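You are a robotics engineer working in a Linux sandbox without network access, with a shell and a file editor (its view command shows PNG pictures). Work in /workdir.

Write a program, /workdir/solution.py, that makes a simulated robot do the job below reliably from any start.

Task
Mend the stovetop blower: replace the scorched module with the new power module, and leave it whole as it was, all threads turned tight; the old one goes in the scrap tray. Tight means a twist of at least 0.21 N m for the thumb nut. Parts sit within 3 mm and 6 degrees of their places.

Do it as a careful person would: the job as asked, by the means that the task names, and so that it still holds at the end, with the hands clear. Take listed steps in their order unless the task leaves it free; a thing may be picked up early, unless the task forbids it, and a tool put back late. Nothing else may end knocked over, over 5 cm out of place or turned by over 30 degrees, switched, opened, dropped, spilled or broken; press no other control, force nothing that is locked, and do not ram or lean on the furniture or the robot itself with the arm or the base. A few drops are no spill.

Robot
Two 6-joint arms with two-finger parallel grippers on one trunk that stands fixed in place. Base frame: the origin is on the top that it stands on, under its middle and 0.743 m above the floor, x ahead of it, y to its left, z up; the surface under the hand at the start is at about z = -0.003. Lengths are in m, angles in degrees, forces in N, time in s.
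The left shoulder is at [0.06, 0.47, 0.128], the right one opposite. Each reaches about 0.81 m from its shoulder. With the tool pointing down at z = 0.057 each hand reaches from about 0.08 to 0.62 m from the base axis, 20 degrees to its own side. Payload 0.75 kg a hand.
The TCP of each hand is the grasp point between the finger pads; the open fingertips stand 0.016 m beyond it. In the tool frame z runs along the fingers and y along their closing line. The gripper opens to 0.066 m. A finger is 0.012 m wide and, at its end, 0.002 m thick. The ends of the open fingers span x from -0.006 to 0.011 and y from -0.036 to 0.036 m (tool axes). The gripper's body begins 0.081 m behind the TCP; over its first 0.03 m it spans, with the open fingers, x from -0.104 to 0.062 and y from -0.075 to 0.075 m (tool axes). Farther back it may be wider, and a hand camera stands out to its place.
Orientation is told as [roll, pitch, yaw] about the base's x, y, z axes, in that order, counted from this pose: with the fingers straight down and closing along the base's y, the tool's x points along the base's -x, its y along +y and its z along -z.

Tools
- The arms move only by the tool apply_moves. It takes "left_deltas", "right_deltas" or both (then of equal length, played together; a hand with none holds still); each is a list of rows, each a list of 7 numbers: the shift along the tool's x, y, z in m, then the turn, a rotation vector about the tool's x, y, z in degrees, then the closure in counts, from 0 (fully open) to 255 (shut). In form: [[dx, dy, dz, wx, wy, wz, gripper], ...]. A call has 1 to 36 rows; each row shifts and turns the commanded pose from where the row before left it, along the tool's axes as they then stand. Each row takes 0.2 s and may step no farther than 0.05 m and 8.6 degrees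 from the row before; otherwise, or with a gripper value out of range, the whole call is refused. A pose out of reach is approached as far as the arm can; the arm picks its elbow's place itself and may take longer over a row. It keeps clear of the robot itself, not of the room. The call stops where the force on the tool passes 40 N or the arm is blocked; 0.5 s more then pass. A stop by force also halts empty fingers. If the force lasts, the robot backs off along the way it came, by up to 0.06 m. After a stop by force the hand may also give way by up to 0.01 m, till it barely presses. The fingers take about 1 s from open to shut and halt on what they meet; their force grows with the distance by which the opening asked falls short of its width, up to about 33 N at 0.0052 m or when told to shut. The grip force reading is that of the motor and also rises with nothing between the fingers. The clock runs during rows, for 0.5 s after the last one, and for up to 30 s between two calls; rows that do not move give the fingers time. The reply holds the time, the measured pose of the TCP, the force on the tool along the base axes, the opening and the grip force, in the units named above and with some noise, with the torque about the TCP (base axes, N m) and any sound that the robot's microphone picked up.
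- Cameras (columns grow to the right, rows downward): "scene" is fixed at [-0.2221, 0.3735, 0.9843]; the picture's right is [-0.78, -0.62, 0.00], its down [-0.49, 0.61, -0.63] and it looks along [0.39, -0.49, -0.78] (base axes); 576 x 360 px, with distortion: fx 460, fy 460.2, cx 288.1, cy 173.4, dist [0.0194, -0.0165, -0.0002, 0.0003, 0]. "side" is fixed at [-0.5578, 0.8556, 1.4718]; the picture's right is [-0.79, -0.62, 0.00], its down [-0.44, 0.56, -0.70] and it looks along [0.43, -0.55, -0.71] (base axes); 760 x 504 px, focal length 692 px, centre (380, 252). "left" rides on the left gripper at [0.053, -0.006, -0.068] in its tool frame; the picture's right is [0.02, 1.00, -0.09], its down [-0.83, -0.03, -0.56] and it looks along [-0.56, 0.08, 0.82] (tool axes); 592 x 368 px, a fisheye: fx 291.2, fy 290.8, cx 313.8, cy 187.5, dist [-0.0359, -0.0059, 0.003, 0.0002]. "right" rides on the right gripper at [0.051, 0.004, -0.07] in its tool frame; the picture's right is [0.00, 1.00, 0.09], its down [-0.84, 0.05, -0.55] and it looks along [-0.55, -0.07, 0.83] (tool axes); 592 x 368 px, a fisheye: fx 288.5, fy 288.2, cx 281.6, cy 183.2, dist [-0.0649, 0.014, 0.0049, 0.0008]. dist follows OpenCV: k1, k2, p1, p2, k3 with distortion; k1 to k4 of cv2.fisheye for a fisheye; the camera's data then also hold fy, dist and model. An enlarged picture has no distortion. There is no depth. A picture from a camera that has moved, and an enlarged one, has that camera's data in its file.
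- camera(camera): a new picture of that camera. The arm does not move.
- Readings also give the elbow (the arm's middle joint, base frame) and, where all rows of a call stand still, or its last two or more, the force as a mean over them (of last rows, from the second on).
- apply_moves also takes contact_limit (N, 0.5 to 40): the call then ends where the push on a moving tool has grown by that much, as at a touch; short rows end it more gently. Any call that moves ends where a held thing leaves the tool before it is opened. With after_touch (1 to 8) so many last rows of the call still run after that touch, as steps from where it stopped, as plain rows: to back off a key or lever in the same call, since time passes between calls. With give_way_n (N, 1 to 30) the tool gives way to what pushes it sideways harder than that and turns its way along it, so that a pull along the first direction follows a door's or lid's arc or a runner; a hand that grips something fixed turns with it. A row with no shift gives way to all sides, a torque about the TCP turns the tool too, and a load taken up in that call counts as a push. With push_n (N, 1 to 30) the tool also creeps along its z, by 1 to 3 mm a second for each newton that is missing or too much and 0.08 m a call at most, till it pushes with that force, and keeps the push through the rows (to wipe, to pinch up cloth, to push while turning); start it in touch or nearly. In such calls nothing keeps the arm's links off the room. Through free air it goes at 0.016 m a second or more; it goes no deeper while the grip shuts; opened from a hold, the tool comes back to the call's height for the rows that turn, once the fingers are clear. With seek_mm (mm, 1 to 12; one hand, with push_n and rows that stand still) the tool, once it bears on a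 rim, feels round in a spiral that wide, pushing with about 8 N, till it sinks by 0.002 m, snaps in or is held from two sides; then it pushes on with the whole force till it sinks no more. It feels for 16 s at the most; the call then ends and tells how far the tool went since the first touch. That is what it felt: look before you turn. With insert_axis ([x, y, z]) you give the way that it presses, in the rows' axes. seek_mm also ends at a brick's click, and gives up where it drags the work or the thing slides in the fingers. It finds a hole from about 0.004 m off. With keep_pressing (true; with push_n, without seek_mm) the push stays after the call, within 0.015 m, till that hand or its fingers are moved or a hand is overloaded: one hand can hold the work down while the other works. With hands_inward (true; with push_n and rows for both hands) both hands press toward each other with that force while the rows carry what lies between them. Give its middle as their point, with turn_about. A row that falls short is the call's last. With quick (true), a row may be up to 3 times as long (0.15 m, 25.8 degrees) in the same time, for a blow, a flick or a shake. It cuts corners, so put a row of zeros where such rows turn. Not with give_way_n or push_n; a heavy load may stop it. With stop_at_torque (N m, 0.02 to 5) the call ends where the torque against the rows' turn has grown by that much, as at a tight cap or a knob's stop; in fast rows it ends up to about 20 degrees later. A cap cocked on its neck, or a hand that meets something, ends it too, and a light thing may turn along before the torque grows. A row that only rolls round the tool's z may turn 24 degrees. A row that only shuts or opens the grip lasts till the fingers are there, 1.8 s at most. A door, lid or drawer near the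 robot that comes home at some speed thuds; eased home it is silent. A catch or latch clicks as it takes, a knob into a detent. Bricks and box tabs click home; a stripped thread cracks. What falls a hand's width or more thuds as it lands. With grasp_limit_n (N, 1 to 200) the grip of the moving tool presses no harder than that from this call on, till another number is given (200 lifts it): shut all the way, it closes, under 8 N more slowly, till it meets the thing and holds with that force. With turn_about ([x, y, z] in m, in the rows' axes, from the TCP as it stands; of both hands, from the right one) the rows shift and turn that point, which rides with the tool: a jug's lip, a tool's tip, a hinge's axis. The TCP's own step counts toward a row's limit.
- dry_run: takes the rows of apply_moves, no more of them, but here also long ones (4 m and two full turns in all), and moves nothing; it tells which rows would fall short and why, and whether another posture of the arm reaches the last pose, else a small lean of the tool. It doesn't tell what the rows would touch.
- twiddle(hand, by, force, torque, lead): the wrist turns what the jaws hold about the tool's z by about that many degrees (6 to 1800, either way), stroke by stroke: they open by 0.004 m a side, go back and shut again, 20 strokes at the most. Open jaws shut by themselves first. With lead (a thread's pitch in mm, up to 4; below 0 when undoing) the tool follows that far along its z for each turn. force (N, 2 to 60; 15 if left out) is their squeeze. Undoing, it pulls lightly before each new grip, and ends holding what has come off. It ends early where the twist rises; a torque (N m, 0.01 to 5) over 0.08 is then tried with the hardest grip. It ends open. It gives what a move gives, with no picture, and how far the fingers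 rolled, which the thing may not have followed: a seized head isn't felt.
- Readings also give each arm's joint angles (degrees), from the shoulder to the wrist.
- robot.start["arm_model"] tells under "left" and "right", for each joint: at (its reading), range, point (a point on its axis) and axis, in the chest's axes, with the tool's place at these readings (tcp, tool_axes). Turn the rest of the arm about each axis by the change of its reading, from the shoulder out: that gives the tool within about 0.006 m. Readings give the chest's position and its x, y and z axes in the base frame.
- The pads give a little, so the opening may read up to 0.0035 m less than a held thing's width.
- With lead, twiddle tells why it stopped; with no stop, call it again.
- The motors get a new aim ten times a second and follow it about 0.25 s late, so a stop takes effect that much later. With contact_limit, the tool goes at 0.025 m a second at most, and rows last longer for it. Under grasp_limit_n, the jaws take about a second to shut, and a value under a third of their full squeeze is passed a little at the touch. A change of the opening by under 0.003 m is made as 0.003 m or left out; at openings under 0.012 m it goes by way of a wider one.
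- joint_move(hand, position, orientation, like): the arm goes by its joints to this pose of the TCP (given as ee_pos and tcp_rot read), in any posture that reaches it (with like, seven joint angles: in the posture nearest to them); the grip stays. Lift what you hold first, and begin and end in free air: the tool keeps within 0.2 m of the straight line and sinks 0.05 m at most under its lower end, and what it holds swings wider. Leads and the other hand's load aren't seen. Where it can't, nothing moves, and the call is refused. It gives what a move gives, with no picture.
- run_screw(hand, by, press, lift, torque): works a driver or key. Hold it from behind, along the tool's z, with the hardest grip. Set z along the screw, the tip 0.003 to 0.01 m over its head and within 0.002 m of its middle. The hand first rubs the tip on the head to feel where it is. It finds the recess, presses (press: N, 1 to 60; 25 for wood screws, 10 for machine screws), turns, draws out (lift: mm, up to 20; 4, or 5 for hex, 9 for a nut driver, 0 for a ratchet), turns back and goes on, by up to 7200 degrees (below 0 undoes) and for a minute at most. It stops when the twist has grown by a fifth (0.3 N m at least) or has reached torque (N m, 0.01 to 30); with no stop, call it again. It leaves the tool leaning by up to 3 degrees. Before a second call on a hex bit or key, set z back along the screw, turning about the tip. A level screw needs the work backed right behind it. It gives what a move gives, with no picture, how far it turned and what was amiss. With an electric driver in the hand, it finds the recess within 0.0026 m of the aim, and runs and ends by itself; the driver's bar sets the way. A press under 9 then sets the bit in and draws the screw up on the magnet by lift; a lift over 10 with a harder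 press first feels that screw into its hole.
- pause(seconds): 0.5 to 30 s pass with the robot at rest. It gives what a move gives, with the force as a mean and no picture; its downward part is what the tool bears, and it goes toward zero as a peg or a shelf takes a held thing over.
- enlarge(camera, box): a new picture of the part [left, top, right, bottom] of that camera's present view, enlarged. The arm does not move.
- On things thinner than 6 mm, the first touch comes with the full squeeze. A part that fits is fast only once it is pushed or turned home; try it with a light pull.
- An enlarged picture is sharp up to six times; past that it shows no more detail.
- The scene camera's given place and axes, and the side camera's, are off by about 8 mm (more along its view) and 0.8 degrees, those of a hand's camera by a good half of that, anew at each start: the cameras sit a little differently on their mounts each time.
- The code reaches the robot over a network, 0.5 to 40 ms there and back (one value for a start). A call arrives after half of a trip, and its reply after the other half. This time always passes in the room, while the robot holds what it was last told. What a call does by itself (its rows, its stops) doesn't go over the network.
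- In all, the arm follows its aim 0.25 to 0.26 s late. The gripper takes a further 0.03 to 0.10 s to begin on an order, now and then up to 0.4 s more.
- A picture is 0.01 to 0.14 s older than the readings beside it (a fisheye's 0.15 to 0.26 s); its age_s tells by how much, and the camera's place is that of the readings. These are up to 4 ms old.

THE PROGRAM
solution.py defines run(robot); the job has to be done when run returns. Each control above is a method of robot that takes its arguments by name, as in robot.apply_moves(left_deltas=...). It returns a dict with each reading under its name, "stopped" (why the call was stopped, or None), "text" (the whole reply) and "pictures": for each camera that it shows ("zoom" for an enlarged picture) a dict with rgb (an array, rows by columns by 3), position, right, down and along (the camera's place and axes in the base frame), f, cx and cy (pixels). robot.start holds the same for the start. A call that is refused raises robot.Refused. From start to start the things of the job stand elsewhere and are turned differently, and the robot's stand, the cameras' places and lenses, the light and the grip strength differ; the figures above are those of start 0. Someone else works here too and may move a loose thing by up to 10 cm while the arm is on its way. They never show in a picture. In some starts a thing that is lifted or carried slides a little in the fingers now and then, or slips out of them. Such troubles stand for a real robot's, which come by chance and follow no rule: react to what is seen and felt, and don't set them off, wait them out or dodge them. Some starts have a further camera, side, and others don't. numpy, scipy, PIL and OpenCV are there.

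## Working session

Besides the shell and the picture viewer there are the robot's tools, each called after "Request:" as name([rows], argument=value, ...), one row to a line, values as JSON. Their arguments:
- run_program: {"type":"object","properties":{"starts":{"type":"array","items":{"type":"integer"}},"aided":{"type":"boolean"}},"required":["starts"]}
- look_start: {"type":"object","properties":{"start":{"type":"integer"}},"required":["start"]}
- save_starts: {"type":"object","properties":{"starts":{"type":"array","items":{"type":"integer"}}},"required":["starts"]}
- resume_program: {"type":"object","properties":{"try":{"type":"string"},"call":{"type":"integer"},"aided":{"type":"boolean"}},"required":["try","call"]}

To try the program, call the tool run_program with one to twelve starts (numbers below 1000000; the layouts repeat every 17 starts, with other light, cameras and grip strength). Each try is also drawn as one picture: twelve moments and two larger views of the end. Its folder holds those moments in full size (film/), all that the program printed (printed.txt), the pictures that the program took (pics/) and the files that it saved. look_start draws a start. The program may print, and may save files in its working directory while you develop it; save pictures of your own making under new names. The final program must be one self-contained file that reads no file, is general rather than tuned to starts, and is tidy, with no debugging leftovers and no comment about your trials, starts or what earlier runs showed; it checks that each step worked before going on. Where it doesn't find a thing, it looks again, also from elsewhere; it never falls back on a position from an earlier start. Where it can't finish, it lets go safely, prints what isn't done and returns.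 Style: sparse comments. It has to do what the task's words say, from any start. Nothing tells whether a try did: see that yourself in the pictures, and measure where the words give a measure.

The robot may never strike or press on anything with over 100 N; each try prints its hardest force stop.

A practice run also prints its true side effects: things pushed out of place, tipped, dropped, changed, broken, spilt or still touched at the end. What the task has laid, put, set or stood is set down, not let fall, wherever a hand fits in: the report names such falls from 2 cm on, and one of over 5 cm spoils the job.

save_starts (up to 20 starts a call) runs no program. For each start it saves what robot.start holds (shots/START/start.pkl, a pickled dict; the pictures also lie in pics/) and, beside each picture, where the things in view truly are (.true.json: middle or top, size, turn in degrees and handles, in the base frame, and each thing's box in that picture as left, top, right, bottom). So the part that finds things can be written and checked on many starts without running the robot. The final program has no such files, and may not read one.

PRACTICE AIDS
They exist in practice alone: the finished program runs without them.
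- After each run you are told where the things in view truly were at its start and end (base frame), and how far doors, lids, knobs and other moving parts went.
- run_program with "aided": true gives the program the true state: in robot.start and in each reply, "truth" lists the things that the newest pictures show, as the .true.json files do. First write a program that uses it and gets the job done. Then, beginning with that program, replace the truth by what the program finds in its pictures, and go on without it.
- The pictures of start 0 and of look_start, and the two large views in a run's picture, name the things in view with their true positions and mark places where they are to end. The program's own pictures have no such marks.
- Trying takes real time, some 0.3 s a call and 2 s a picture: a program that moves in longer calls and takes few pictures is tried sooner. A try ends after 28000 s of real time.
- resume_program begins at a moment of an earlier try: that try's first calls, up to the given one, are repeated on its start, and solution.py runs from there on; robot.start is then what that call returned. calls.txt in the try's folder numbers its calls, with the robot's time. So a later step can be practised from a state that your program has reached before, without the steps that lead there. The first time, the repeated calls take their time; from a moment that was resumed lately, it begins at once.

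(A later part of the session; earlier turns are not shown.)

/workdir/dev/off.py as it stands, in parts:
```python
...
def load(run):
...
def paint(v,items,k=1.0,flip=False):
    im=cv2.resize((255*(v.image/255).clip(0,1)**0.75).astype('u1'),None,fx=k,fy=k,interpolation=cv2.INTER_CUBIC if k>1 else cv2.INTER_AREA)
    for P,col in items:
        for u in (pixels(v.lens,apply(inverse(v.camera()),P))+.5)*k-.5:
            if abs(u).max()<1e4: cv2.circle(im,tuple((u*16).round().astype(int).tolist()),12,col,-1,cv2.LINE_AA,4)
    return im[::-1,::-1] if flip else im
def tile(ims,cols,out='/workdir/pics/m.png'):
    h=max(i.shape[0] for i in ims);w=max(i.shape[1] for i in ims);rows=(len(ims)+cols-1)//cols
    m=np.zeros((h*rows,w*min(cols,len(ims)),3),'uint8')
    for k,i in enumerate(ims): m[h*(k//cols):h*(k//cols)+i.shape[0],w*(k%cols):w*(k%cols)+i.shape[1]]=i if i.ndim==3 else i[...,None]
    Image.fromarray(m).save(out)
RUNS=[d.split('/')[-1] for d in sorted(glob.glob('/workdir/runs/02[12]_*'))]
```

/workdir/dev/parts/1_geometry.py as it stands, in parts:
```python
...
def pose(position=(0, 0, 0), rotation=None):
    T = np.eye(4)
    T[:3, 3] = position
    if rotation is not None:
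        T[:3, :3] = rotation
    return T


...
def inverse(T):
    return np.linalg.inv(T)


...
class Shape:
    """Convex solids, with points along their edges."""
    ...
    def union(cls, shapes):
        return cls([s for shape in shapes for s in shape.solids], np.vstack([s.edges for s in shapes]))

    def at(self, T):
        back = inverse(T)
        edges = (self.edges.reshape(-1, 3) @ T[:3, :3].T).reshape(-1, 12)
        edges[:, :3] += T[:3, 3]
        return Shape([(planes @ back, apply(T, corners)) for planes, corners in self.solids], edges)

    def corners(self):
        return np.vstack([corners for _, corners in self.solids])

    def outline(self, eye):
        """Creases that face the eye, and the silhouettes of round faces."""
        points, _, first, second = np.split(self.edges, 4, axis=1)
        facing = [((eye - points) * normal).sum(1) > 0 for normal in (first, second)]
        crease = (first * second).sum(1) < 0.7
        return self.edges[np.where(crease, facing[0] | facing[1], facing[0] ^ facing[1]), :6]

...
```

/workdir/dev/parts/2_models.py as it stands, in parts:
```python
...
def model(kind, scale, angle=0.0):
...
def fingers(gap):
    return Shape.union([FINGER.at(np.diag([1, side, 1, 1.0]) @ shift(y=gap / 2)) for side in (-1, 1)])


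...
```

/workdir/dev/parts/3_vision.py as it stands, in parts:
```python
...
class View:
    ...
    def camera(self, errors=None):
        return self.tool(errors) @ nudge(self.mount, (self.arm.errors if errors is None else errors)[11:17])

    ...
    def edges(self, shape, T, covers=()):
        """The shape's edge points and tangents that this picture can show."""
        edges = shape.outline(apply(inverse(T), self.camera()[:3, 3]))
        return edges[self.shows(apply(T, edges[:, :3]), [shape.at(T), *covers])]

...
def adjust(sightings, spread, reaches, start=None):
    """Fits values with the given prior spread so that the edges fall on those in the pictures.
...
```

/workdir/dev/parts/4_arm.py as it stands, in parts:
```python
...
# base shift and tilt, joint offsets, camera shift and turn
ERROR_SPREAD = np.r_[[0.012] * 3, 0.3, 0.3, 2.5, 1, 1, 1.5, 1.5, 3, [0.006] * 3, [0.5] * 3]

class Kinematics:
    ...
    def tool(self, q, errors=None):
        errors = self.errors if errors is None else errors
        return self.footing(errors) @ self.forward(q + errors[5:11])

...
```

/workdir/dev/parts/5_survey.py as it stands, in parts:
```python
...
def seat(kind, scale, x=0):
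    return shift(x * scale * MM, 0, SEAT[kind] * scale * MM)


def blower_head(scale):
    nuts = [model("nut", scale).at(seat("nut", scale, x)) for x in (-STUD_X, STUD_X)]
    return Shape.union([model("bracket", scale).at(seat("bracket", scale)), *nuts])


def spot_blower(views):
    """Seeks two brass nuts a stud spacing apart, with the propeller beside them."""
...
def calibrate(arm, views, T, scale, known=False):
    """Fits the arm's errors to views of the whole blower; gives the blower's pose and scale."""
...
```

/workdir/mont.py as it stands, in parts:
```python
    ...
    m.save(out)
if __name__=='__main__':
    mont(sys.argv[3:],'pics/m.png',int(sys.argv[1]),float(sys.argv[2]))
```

Request:
run_program(starts=[34,35,36,40,44,45,46,48])

```text
start 34: the program ran to its end; ended at 62 s after 48 calls; force stops 0; side effects: none; picture: runs/023_start34/film.png
truly, at the start (base frame, m): blower foot middle [0.129, 0.068, 0.077], turned -10.0 degrees; power module middle [0.099, -0.051, 0.003], turned -172.0 degrees; copper plate middle [0.129, 0.068, 0.093], turned -10.0 degrees; heat sink middle [0.129, 0.068, 0.117], turned -10.0 degrees; motor bracket middle [0.126, 0.055, 0.156], turned -10.0 degrees; propeller middle [0.121, 0.025, 0.162], turned -10.0 degrees; thumb nut middle [0.078, 0.077, 0.152], turned -10.0 degrees; thumb nut middle [0.179, 0.059, 0.153], turned 65.0 degrees; scorched module middle [0.129, 0.068, 0.083], turned -10.0 degrees; scrap top [0.069, -0.234, 0.0], turned 6.0 degrees; leaflet middle [0.449, 0.2, 0.136], turned -81.0 degrees
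truly, at the end (base frame, m): blower foot middle [0.129, 0.068, 0.077], turned -10.0 degrees; power module middle [0.099, -0.051, 0.003], turned -172.0 degrees; copper plate middle [0.129, 0.068, 0.093], turned -10.0 degrees; heat sink middle [0.129, 0.068, 0.117], turned -10.0 degrees; motor bracket middle [0.126, 0.055, 0.156], turned -10.0 degrees; propeller middle [0.121, 0.025, 0.162], turned -10.0 degrees; thumb nut middle [0.078, 0.077, 0.152], turned -10.0 degrees; thumb nut middle [0.179, 0.059, 0.153], turned 65.0 degrees; scorched module middle [0.129, 0.068, 0.083], turned -10.0 degrees; scrap top [0.069, -0.234, 0.0], turned 6.0 degrees; scrap tray middle [0.069, -0.234, 0.009], turned 6.0 degrees; leaflet middle [0.449, 0.2, 0.136], turned -81.0 degrees
0.30508816 [ 1.460e-01  6.200e-02 -5.000e-03  0.000e+00  0.000e+00 -8.427e+00]
marks [0.7 0.5 0.2 0.5 0.6 0.7 0.5 0.1 0.7 1.  1.  0.2 0.1 0.3 0.7 0.5 0.6 0.9
 0.6]
calibrated 0.69 [ 0.3  0.  -0.   0.6 -0.6  0.4  0.1 -0.2 -3.   1.1  1.  -0.7 -0.1 -0.
  1.7 -0.3  0.2 -0.7  0.   0.  -0.2  0.5  0.8  1.8]
1.027215182353132 [ 1.2600e-01  6.2000e-02 -5.0000e-03  0.0000e+00  0.0000e+00 -1.0571e+01] [[-0.14, 0.17, -0.04, -0.26, -0.17, -0.1], [0.24, 1.39, 0.71, 0.1, 0.21, 0.25]]

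start 35: the program ran to its end; ended at 60 s after 48 calls; force stops 0; side effects: none; picture: runs/023_start35/film.png
truly, at the start (base frame, m): blower foot middle [0.257, -0.101, 0.076], turned -91.0 degrees; power module middle [0.273, 0.095, -0.001], turned 111.0 degrees; copper plate middle [0.257, -0.101, 0.093], turned -91.0 degrees; heat sink middle [0.257, -0.101, 0.117], turned -91.0 degrees; motor bracket middle [0.243, -0.101, 0.158], turned -91.0 degrees; propeller middle [0.212, -0.1, 0.164], turned -91.0 degrees; thumb nut middle [0.259, -0.048, 0.155], turned -61.0 degrees; thumb nut middle [0.256, -0.154, 0.154], turned -91.0 degrees; scorched module middle [0.257, -0.101, 0.082], turned -91.0 degrees; scrap top [0.218, -0.299, -0.004], turned -89.0 degrees; leaflet middle [0.481, 0.306, 0.118], turned -78.0 degrees; scrap tray middle [0.218, -0.299, 0.004], turned -89.0 degrees
truly, at the end (base frame, m): blower foot middle [0.257, -0.101, 0.076], turned -91.0 degrees; power module middle [0.273, 0.095, -0.001], turned 111.0 degrees; copper plate middle [0.257, -0.101, 0.093], turned -91.0 degrees; heat sink middle [0.257, -0.101, 0.117], turned -91.0 degrees; motor bracket middle [0.243, -0.101, 0.158], turned -91.0 degrees; propeller middle [0.212, -0.1, 0.164], turned -91.0 degrees; thumb nut middle [0.259, -0.048, 0.155], turned -61.0 degrees; thumb nut middle [0.256, -0.154, 0.154], turned -91.0 degrees; scorched module middle [0.257, -0.101, 0.082], turned -91.0 degrees; scrap top [0.218, -0.299, -0.004], turned -89.0 degrees; scrap tray middle [0.218, -0.299, 0.004], turned -89.0 degrees; leaflet middle [0.481, 0.306, 0.118], turned -78.0 degrees
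0.45049554 [ 2.750e-01 -1.100e-01 -5.000e-03 -0.000e+00 -0.000e+00 -9.142e+01]
marks [0.6 1.  0.1 0.5 0.2 0.3 1.2 0.6 1.3 0.7 1.6 0.5 0.8 0.2 0.3 0.5 0.4]
calibrated 0.6 [ 0.2 -0.1  0.1  0.5  2.  -0.3 -0.4 -0.8  2.3  0.2  0.1  0.9  0.2  0.2
 -0.9  1.   0.2 -0.5  0.4 -0.1  0.   1.3  1.8  0.7]
1.0662287198140303 [ 2.6000e-01 -9.8000e-02 -5.0000e-03 -0.0000e+00 -0.0000e+00 -9.1155e+01] [[-0.15, 0.14, 0.04, -0.34, -0.24, -0.31], [0.22, 1.21, 0.78, 0.13, 0.2, 0.28]]

start 36: the program ran to its end; ended at 60 s after 48 calls; force stops 0; side effects: none; picture: runs/023_start36/film.png
truly, at the start (base frame, m): blower foot middle [0.135, -0.053, 0.081], turned -68.0 degrees; power module middle [0.151, 0.073, 0.002], turned -180.0 degrees; copper plate middle [0.135, -0.053, 0.097], turned -68.0 degrees; heat sink middle [0.135, -0.053, 0.122], turned -68.0 degrees; motor bracket middle [0.122, -0.058, 0.164], turned -68.0 degrees; propeller middle [0.092, -0.07, 0.17], turned -68.0 degrees; thumb nut middle [0.115, -0.003, 0.161], turned -135.0 degrees; thumb nut middle [0.155, -0.103, 0.162], turned 54.0 degrees; scrap top [0.136, -0.288, 0.0], turned -87.0 degrees; scrap tray middle [0.136, -0.288, 0.008], turned -87.0 degrees; leaflet middle [0.446, 0.212, 0.12], turned -99.0 degrees
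truly, at the end (base frame, m): blower foot middle [0.135, -0.053, 0.081], turned -68.0 degrees; power module middle [0.151, 0.073, 0.002], turned -180.0 degrees; copper plate middle [0.135, -0.053, 0.097], turned -68.0 degrees; heat sink middle [0.135, -0.053, 0.122], turned -68.0 degrees; motor bracket middle [0.122, -0.058, 0.164], turned -68.0 degrees; propeller middle [0.092, -0.07, 0.17], turned -68.0 degrees; thumb nut middle [0.115, -0.003, 0.161], turned -135.0 degrees; thumb nut middle [0.155, -0.103, 0.162], turned 54.0 degrees; scorched module middle [0.135, -0.053, 0.087], turned -68.0 degrees; scrap top [0.136, -0.288, 0.0], turned -87.0 degrees; scrap tray middle [0.136, -0.288, 0.008], turned -87.0 degrees; leaflet middle [0.446, 0.212, 0.12], turned -99.0 degrees
0.34141818 [ 1.3500e-01 -6.0000e-02 -5.0000e-03  0.0000e+00  0.0000e+00 -6.3646e+01]
marks [0.2 0.8 0.4 0.7 1.  0.6 0.4 0.3 0.4 0.4 0.2 0.4 0.8 0.3 0.2 0.3]
calibrated 0.37 [-0.  -0.1  0.1  0.2  0.4  0.1 -0.3  0.5  0.3 -1.4  0.2 -1.3  0.3  0.5
  0.3 -0.5 -0.1  0.   0.2 -0.  -0.4  1.7  1.4  3.1]
1.0843001391874165 [ 1.3600e-01 -5.3000e-02 -5.0000e-03  0.0000e+00  0.0000e+00 -6.7997e+01] [[-0.07, 0.12, -0.0, -0.27, -0.17, -0.2], [0.21, 1.43, 0.84, 0.24, 0.36, 0.37]]

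start 40: the program ran to its end; ended at 61 s after 48 calls; force stops 0; side effects: none; picture: runs/023_start40/film.png
truly, at the start (base frame, m): blower foot middle [0.285, 0.029, 0.07], turned -86.0 degrees; power module middle [0.08, 0.072, 0.0], turned 7.0 degrees; copper plate middle [0.285, 0.029, 0.086], turned -86.0 degrees; heat sink middle [0.285, 0.029, 0.108], turned -86.0 degrees; motor bracket middle [0.273, 0.028, 0.146], turned -86.0 degrees; propeller middle [0.244, 0.026, 0.151], turned -86.0 degrees; thumb nut middle [0.282, 0.078, 0.142], turned -86.0 degrees; thumb nut middle [0.289, -0.02, 0.143], turned -161.0 degrees; scorched module middle [0.285, 0.029, 0.076], turned -86.0 degrees; scrap top [0.147, -0.274, -0.002], turned -79.0 degrees; leaflet middle [0.462, 0.165, 0.121], turned -95.0 degrees; scrap tray middle [0.147, -0.274, 0.006], turned -79.0 degrees
truly, at the end (base frame, m): blower foot middle [0.285, 0.029, 0.07], turned -86.0 degrees; power module middle [0.08, 0.072, 0.0], turned 7.0 degrees; copper plate middle [0.285, 0.029, 0.086], turned -86.0 degrees; heat sink middle [0.285, 0.029, 0.108], turned -86.0 degrees; motor bracket middle [0.273, 0.028, 0.146], turned -86.0 degrees; propeller middle [0.244, 0.026, 0.151], turned -86.0 degrees; thumb nut middle [0.282, 0.078, 0.142], turned -86.0 degrees; thumb nut middle [0.289, -0.02, 0.143], turned -161.0 degrees; scorched module middle [0.285, 0.029, 0.076], turned -86.0 degrees; scrap top [0.147, -0.274, -0.002], turned -79.0 degrees; leaflet middle [0.462, 0.165, 0.121], turned -95.0 degrees; scrap tray middle [0.147, -0.274, 0.006], turned -79.0 degrees
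0.096268445 [ 2.7200e-01  1.4000e-02 -5.0000e-03 -0.0000e+00 -0.0000e+00 -9.2779e+01]
marks [0.6 0.7 0.4 0.5 0.8 0.9 0.6 0.7 0.1 0.2 0.2 0.3 0.  0.3 0.1 0.1 0.2 0.3
 0.4 0.2]
calibrated 0.32 [-0.1 -0.1  0.1  0.6  0.3 -0.4  0.  -0.1  1.2  1.  -0.6  0.1 -0.1 -0.2
 -0.4  0.1 -0.1  0.2  0.4 -0.   0.7 -0.5  0.7  2.4]
0.9772487282958334 [ 2.7600e-01  2.7000e-02 -5.0000e-03  0.0000e+00  0.0000e+00 -8.6276e+01] [[-0.17, 0.12, 0.05, -0.26, -0.37, -0.15], [0.15, 1.5, 1.11, 0.21, 0.08, 0.21]]

start 44: the program ran to its end; ended at 61 s after 48 calls; force stops 0; side effects: none; picture: runs/023_start44/film.png
truly, at the start (base frame, m): blower foot middle [0.131, 0.097, 0.071], turned -32.0 degrees; power module middle [0.106, -0.274, 0.004], turned 159.0 degrees; copper plate middle [0.131, 0.097, 0.085], turned -32.0 degrees; heat sink middle [0.131, 0.097, 0.107], turned -32.0 degrees; motor bracket middle [0.125, 0.087, 0.142], turned -32.0 degrees; propeller middle [0.11, 0.063, 0.147], turned -32.0 degrees; thumb nut middle [0.092, 0.122, 0.14], turned 25.0 degrees; thumb nut middle [0.17, 0.072, 0.14], turned -42.0 degrees; scorched module middle [0.131, 0.097, 0.076], turned -32.0 degrees; scrap top [0.254, -0.13, 0.002], turned 128.0 degrees; leaflet middle [0.421, 0.205, 0.123], turned -103.0 degrees
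truly, at the end (base frame, m): blower foot middle [0.131, 0.097, 0.071], turned -32.0 degrees; power module middle [0.106, -0.274, 0.004], turned 159.0 degrees; copper plate middle [0.131, 0.097, 0.085], turned -32.0 degrees; heat sink middle [0.131, 0.097, 0.107], turned -32.0 degrees; motor bracket middle [0.125, 0.087, 0.142], turned -32.0 degrees; propeller middle [0.11, 0.063, 0.147], turned -32.0 degrees; thumb nut middle [0.092, 0.122, 0.14], turned 25.0 degrees; thumb nut middle [0.17, 0.072, 0.14], turned -42.0 degrees; scorched module middle [0.131, 0.097, 0.076], turned -32.0 degrees; scrap top [0.254, -0.13, 0.002], turned 128.0 degrees; leaflet middle [0.421, 0.205, 0.123], turned -103.0 degrees; scrap tray middle [0.254, -0.13, 0.01], turned 128.0 degrees
0.5129746 [ 1.3000e-01  1.1500e-01 -5.0000e-03  0.0000e+00  0.0000e+00 -3.4992e+01]
marks [0.1 0.5 0.2 0.1 0.2 0.4 0.3 0.6 0.3 0.2 0.8 0.3 0.5 0.3 0.5 0.7]
calibrated 0.55 [-0.1  0.3 -0.3  0.2 -1.3 -0.1  0.2 -0.5 -0.8 -1.  -0.7 -0.7 -0.6 -0.4
  0.5 -0.8 -0.1  0.1 -0.6  0.2  0.2 -1.5  1.5  2.6]
0.9271199943843674 [ 1.3200e-01  9.7000e-02 -4.0000e-03  0.0000e+00  0.0000e+00 -3.3219e+01] [[-0.15, -0.03, -0.02, -0.31, -0.27, -0.16], [0.18, 1.14, 0.87, 0.28, 0.2, 0.31]]

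start 45: the program ran to its end; ended at 63 s after 48 calls; force stops 0; side effects: none; picture: runs/023_start45/film.png
truly, at the start (base frame, m): blower foot middle [0.154, -0.141, 0.067], turned -108.0 degrees; power module middle [0.111, 0.012, 0.0], turned 51.0 degrees; heat sink middle [0.154, -0.141, 0.102], turned -108.0 degrees; motor bracket middle [0.143, -0.138, 0.138], turned -108.0 degrees; propeller middle [0.117, -0.129, 0.143], turned -108.0 degrees; thumb nut middle [0.169, -0.097, 0.136], turned 8.0 degrees; thumb nut middle [0.14, -0.185, 0.134], turned -108.0 degrees; scorched module middle [0.154, -0.141, 0.072], turned -108.0 degrees; scrap top [0.023, -0.307, -0.002], turned -163.0 degrees; leaflet middle [0.46, 0.161, 0.135], turned -97.0 degrees; scrap tray middle [0.023, -0.307, 0.006], turned -163.0 degrees
truly, at the end (base frame, m): blower foot middle [0.154, -0.141, 0.067], turned -108.0 degrees; power module middle [0.111, 0.012, 0.0], turned 51.0 degrees; copper plate middle [0.154, -0.141, 0.081], turned -108.0 degrees; heat sink middle [0.154, -0.141, 0.102], turned -108.0 degrees; motor bracket middle [0.143, -0.138, 0.138], turned -108.0 degrees; propeller middle [0.117, -0.129, 0.143], turned -108.0 degrees; thumb nut middle [0.169, -0.097, 0.136], turned 8.0 degrees; thumb nut middle [0.14, -0.185, 0.134], turned -108.0 degrees; scrap top [0.023, -0.307, -0.002], turned -163.0 degrees; scrap tray middle [0.023, -0.307, 0.006], turned -163.0 degrees; leaflet middle [0.46, 0.161, 0.135], turned -97.0 degrees
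0.50706416 [ 1.45000e-01 -1.44000e-01 -5.00000e-03 -0.00000e+00 -0.00000e+00
 -1.09933e+02]
marks [0.4 0.7 0.9 0.4 0.3 0.1 2.4 1.3 0.6 1.3 0.9 1.6 2.2 0.3 0.5 1.4 1.2 0.7
 0.8 0.5]
calibrated 0.61 [-0.2  0.  -0.  -2.9 -1.1  0.1 -0.1 -0.7 -1.6  0.3 -0.2 -0.2  0.2  1.1
  0.2  1.1 -0.2  0.3  0.1  0.   0.1 -1.5  2.3  0.6]
0.9259644344687192 [ 1.55000e-01 -1.43000e-01 -5.00000e-03 -0.00000e+00 -0.00000e+00
 -1.08955e+02] [[-0.22, 0.12, 0.06, -0.31, -0.29, -0.33], [0.1, 0.89, 0.74, 0.26, 0.07, 0.25]]

start 46: the program ran to its end; ended at 61 s after 48 calls; force stops 0; side effects: none; picture: runs/023_start46/film.png
truly, at the start (base frame, m): blower foot middle [0.092, -0.126, 0.072], turned -137.0 degrees; power module middle [0.207, -0.093, 0.004], turned -137.0 degrees; copper plate middle [0.092, -0.126, 0.087], turned -137.0 degrees; heat sink middle [0.092, -0.126, 0.108], turned -137.0 degrees; motor bracket middle [0.084, -0.117, 0.144], turned -137.0 degrees; propeller middle [0.064, -0.097, 0.15], turned -137.0 degrees; thumb nut middle [0.126, -0.094, 0.141], turned -137.0 degrees; thumb nut middle [0.058, -0.159, 0.141], turned 100.0 degrees; scrap top [0.237, -0.335, 0.003], turned -92.0 degrees; leaflet middle [0.39, 0.294, 0.133], turned -91.0 degrees; scrap tray middle [0.237, -0.335, 0.011], turned -92.0 degrees
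truly, at the end (base frame, m): blower foot middle [0.092, -0.126, 0.072], turned -137.0 degrees; power module middle [0.207, -0.093, 0.004], turned -137.0 degrees; copper plate middle [0.092, -0.126, 0.087], turned -137.0 degrees; heat sink middle [0.092, -0.126, 0.108], turned -137.0 degrees; motor bracket middle [0.084, -0.117, 0.144], turned -137.0 degrees; propeller middle [0.064, -0.097, 0.15], turned -137.0 degrees; thumb nut middle [0.126, -0.094, 0.141], turned -137.0 degrees; thumb nut middle [0.058, -0.159, 0.141], turned 100.0 degrees; scrap top [0.237, -0.335, 0.003], turned -92.0 degrees; leaflet middle [0.39, 0.294, 0.133], turned -91.0 degrees; scrap tray middle [0.237, -0.335, 0.011], turned -92.0 degrees
0.45576185 [ 8.70000e-02 -1.13000e-01 -5.00000e-03 -0.00000e+00 -0.00000e+00
 -1.36219e+02]
marks [0.5 0.2 0.8 0.3 0.4 0.2 0.6 0.5 0.9 1.1 3.2 3.4 0.3 0.4 1.5 1.4 0.7 1.
 0.2 0.4]
calibrated 0.34 [ 0.   0.1 -0.3  0.  -0.4 -0.  -0.  -0.2  0.4  1.3  0.2 -0.6  0.1  1.
  0.  -0.2 -0.  -0.1 -0.3  0.2 -0.  -1.3  0.8  1.3]
0.9348599383739151 [ 8.6000e-02 -1.2400e-01 -4.0000e-03 -0.0000e+00 -0.0000e+00 -1.3646e+02] [[-0.15, -0.03, -0.2, -0.34, -0.23, -0.15], [0.28, 1.17, 0.98, 0.2, 0.29, 0.2]]

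start 48: the program ran to its end; ended at 65 s after 48 calls; force stops 0; side effects: none; picture: runs/023_start48/film.png
truly, at the start (base frame, m): blower foot middle [0.083, 0.171, 0.07], turned -122.0 degrees; power module middle [0.204, -0.013, 0.003], turned -113.0 degrees; copper plate middle [0.083, 0.171, 0.085], turned -122.0 degrees; heat sink middle [0.083, 0.171, 0.107], turned -122.0 degrees; motor bracket middle [0.073, 0.177, 0.143], turned -122.0 degrees; propeller middle [0.049, 0.192, 0.148], turned -122.0 degrees; thumb nut middle [0.108, 0.21, 0.139], turned -122.0 degrees; thumb nut middle [0.059, 0.131, 0.141], turned -42.0 degrees; scorched module middle [0.083, 0.171, 0.076], turned -122.0 degrees; scrap top [0.158, -0.248, 0.001], turned -89.0 degrees; leaflet middle [0.382, 0.276, 0.14], turned -96.0 degrees; scrap tray middle [0.158, -0.248, 0.009], turned -89.0 degrees
truly, at the end (base frame, m): blower foot middle [0.083, 0.171, 0.07], turned -122.0 degrees; power module middle [0.204, -0.013, 0.003], turned -113.0 degrees; heat sink middle [0.083, 0.171, 0.107], turned -122.0 degrees; motor bracket middle [0.073, 0.177, 0.143], turned -122.0 degrees; propeller middle [0.049, 0.192, 0.148], turned -122.0 degrees; thumb nut middle [0.108, 0.21, 0.139], turned -122.0 degrees; thumb nut middle [0.059, 0.131, 0.141], turned -42.0 degrees; scorched module middle [0.083, 0.171, 0.076], turned -122.0 degrees; scrap top [0.158, -0.248, 0.001], turned -89.0 degrees; scrap tray middle [0.158, -0.248, 0.009], turned -89.0 degrees; leaflet middle [0.382, 0.276, 0.14], turned -96.0 degrees
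0.4815227 [ 7.1000e-02  1.6000e-01 -5.0000e-03 -0.0000e+00 -0.0000e+00 -1.2053e+02]
marks [0.7 0.7 0.4 0.  0.7 0.6 1.1 1.  2.6 0.6 0.2 0.8 1.9 0.6 1.1 0.4]
calibrated 0.58 [-0.1 -0.2 -0.1  0.8 -0.6 -0.1  0.2 -0.3  2.4  1.1  0.6  1.8 -0.4 -2.
 -1.2  0.8  0.1  0.3  0.4  0.1 -0.1 -1.2  0.7  2.7]
0.9401556128100059 [ 8.10000e-02  1.73000e-01 -5.00000e-03 -0.00000e+00 -0.00000e+00
 -1.21374e+02] [[-0.08, -0.11, -0.22, -0.21, -0.32, -0.27], [-0.03, 1.0, 0.84, 0.21, 0.37, 0.16]]
```

```bash
cd /workdir/dev
sed -i 's/0.3, 0.3, 2.5, 1, 1, 1.5, 1.5, 3,/0.3, 0.3, 2.5, 1, 1, 3, 2, 3,/' parts/4_arm.py
sed -i "s#^RUNS=.*#RUNS=[d.split('/')[-1] for d in sorted(glob.glob('/workdir/runs/023_*'))]\ndef note(*a): pass#" off.py
cat > dims.py <<'E'
from off import *
D=[]
for run in RUNS:
    A,V,_=load(run);sc,T=spot_blower([v for v in V if v.tag=='survey']);C=[v for v in V if v.tag=='calib'];T,s=calibrate(C[0].arm,C,T,1);D.append((C,T,s,V))
def fit(name,kind,sel):
    S=[]
    sh=model(kind,1).at(seat(kind,1));sub=Shape([sh.solids[i] for i in sel],sh.edges)
    on=np.min([(sh.edges[:,:3]@p[:,:3].T+p[:,3]).max(1) for p,_ in sub.solids],0)<2e-5;sub.edges=sh.edges[on];c=sub.corners();mid=(c.min(0)+c.max(0))/2;half=np.ptp(c,axis=0)/2
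    whole=Shape.union([model(k,1).at(seat(k,1)) for k in('foot','module','copper','sink')]+[blower_head(1)])
    for C,T,s,_ in D:
        Ts=T@np.diag([s,s,s,1]);cov=[whole.at(Ts)]
        for v in C: S.append((v,v.edges(sub,Ts,cov),lambda u,B=inverse(v.camera())@Ts:B@pose(mid+u[:3])@np.diag([*(1+u[3:]/half),1])@pose(-mid)))
    u=adjust(S,[.001]*6,(6,4,3,3,3));print(name,'was',(np.c_[mid-half,mid+half].ravel()*1e3).round(1),'fit',(np.c_[mid+u[:3]-half-u[3:],mid+u[:3]+half+u[3:]].ravel()*1e3).round(1))
if __name__=='__main__':
  for a in(('base','foot',[0]),('top','foot',[1]),('copper','copper',[0]),('sinkbase','sink',[0]),('fins','sink',range(1,10)),('tubes','sink',[10,11]),('plate','bracket',[0]),('motor','bracket',[1]),('blades','bracket',[2,3,4,5]),('hub','bracket',[6])): fit(*a)
  ims=[]
  for C,T,s,V in D[:3]:
    for v in V:
        if v.tag=='fingers' and v.arm is C[0].arm:
            F=fingers(v.gap).at(v.tool());ims.append(paint(v,[(F.outline(v.camera()[:3,3])[:,:3],(0,255,0))]))
  tile(ims,3)
E
time python dims.py
```

```text
base was [-62.  62. -42.  42.   0.   9.] fit [-61.7  62.  -41.8  41.8   0.3   7. ]
top was [-62.  62. -26.  26.  70.  78.] fit [-61.9  61.9 -25.7  25.8  69.7  76.9]
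copper was [-60.  60. -20.  20.  90.  98.] fit [-59.6  59.8 -19.5  19.8  89.2  98. ]
sinkbase was [-62.  62. -25.  25.  98. 104.] fit [-62.1  62.1 -25.1  25.2  98.  103. ]
fins was [-40.1  40.1 -25.   25.  104.  134. ] fit [-37.1  37.  -25.   25.  103.2 135.5]
tubes was [-57.  57.  -7.   7. 104. 136.] fit [-57.9  58.   -7.9   8.  103.6 136. ]
plate was [-60.  60. -15.  15. 136. 143.] fit [-59.9  59.9 -14.9  14.9 135.9 143.2]
motor was [-14.  14. -27.  16. 147. 175.] fit [-14.3  14.2 -25.9  15.8 146.9 174.1]
blades was [-70.   70.  -44.4 -29.6  91.  231. ] fit [-71.5  71.8 -43.4 -30.9  88.9 232.5]
hub was [-11.  11. -55. -30. 150. 172.] fit [-10.9  11.  -53.5 -30.1 149.7 171.7]
real	0m37.640s
user	0m42.368s
sys	0m0.620s
```

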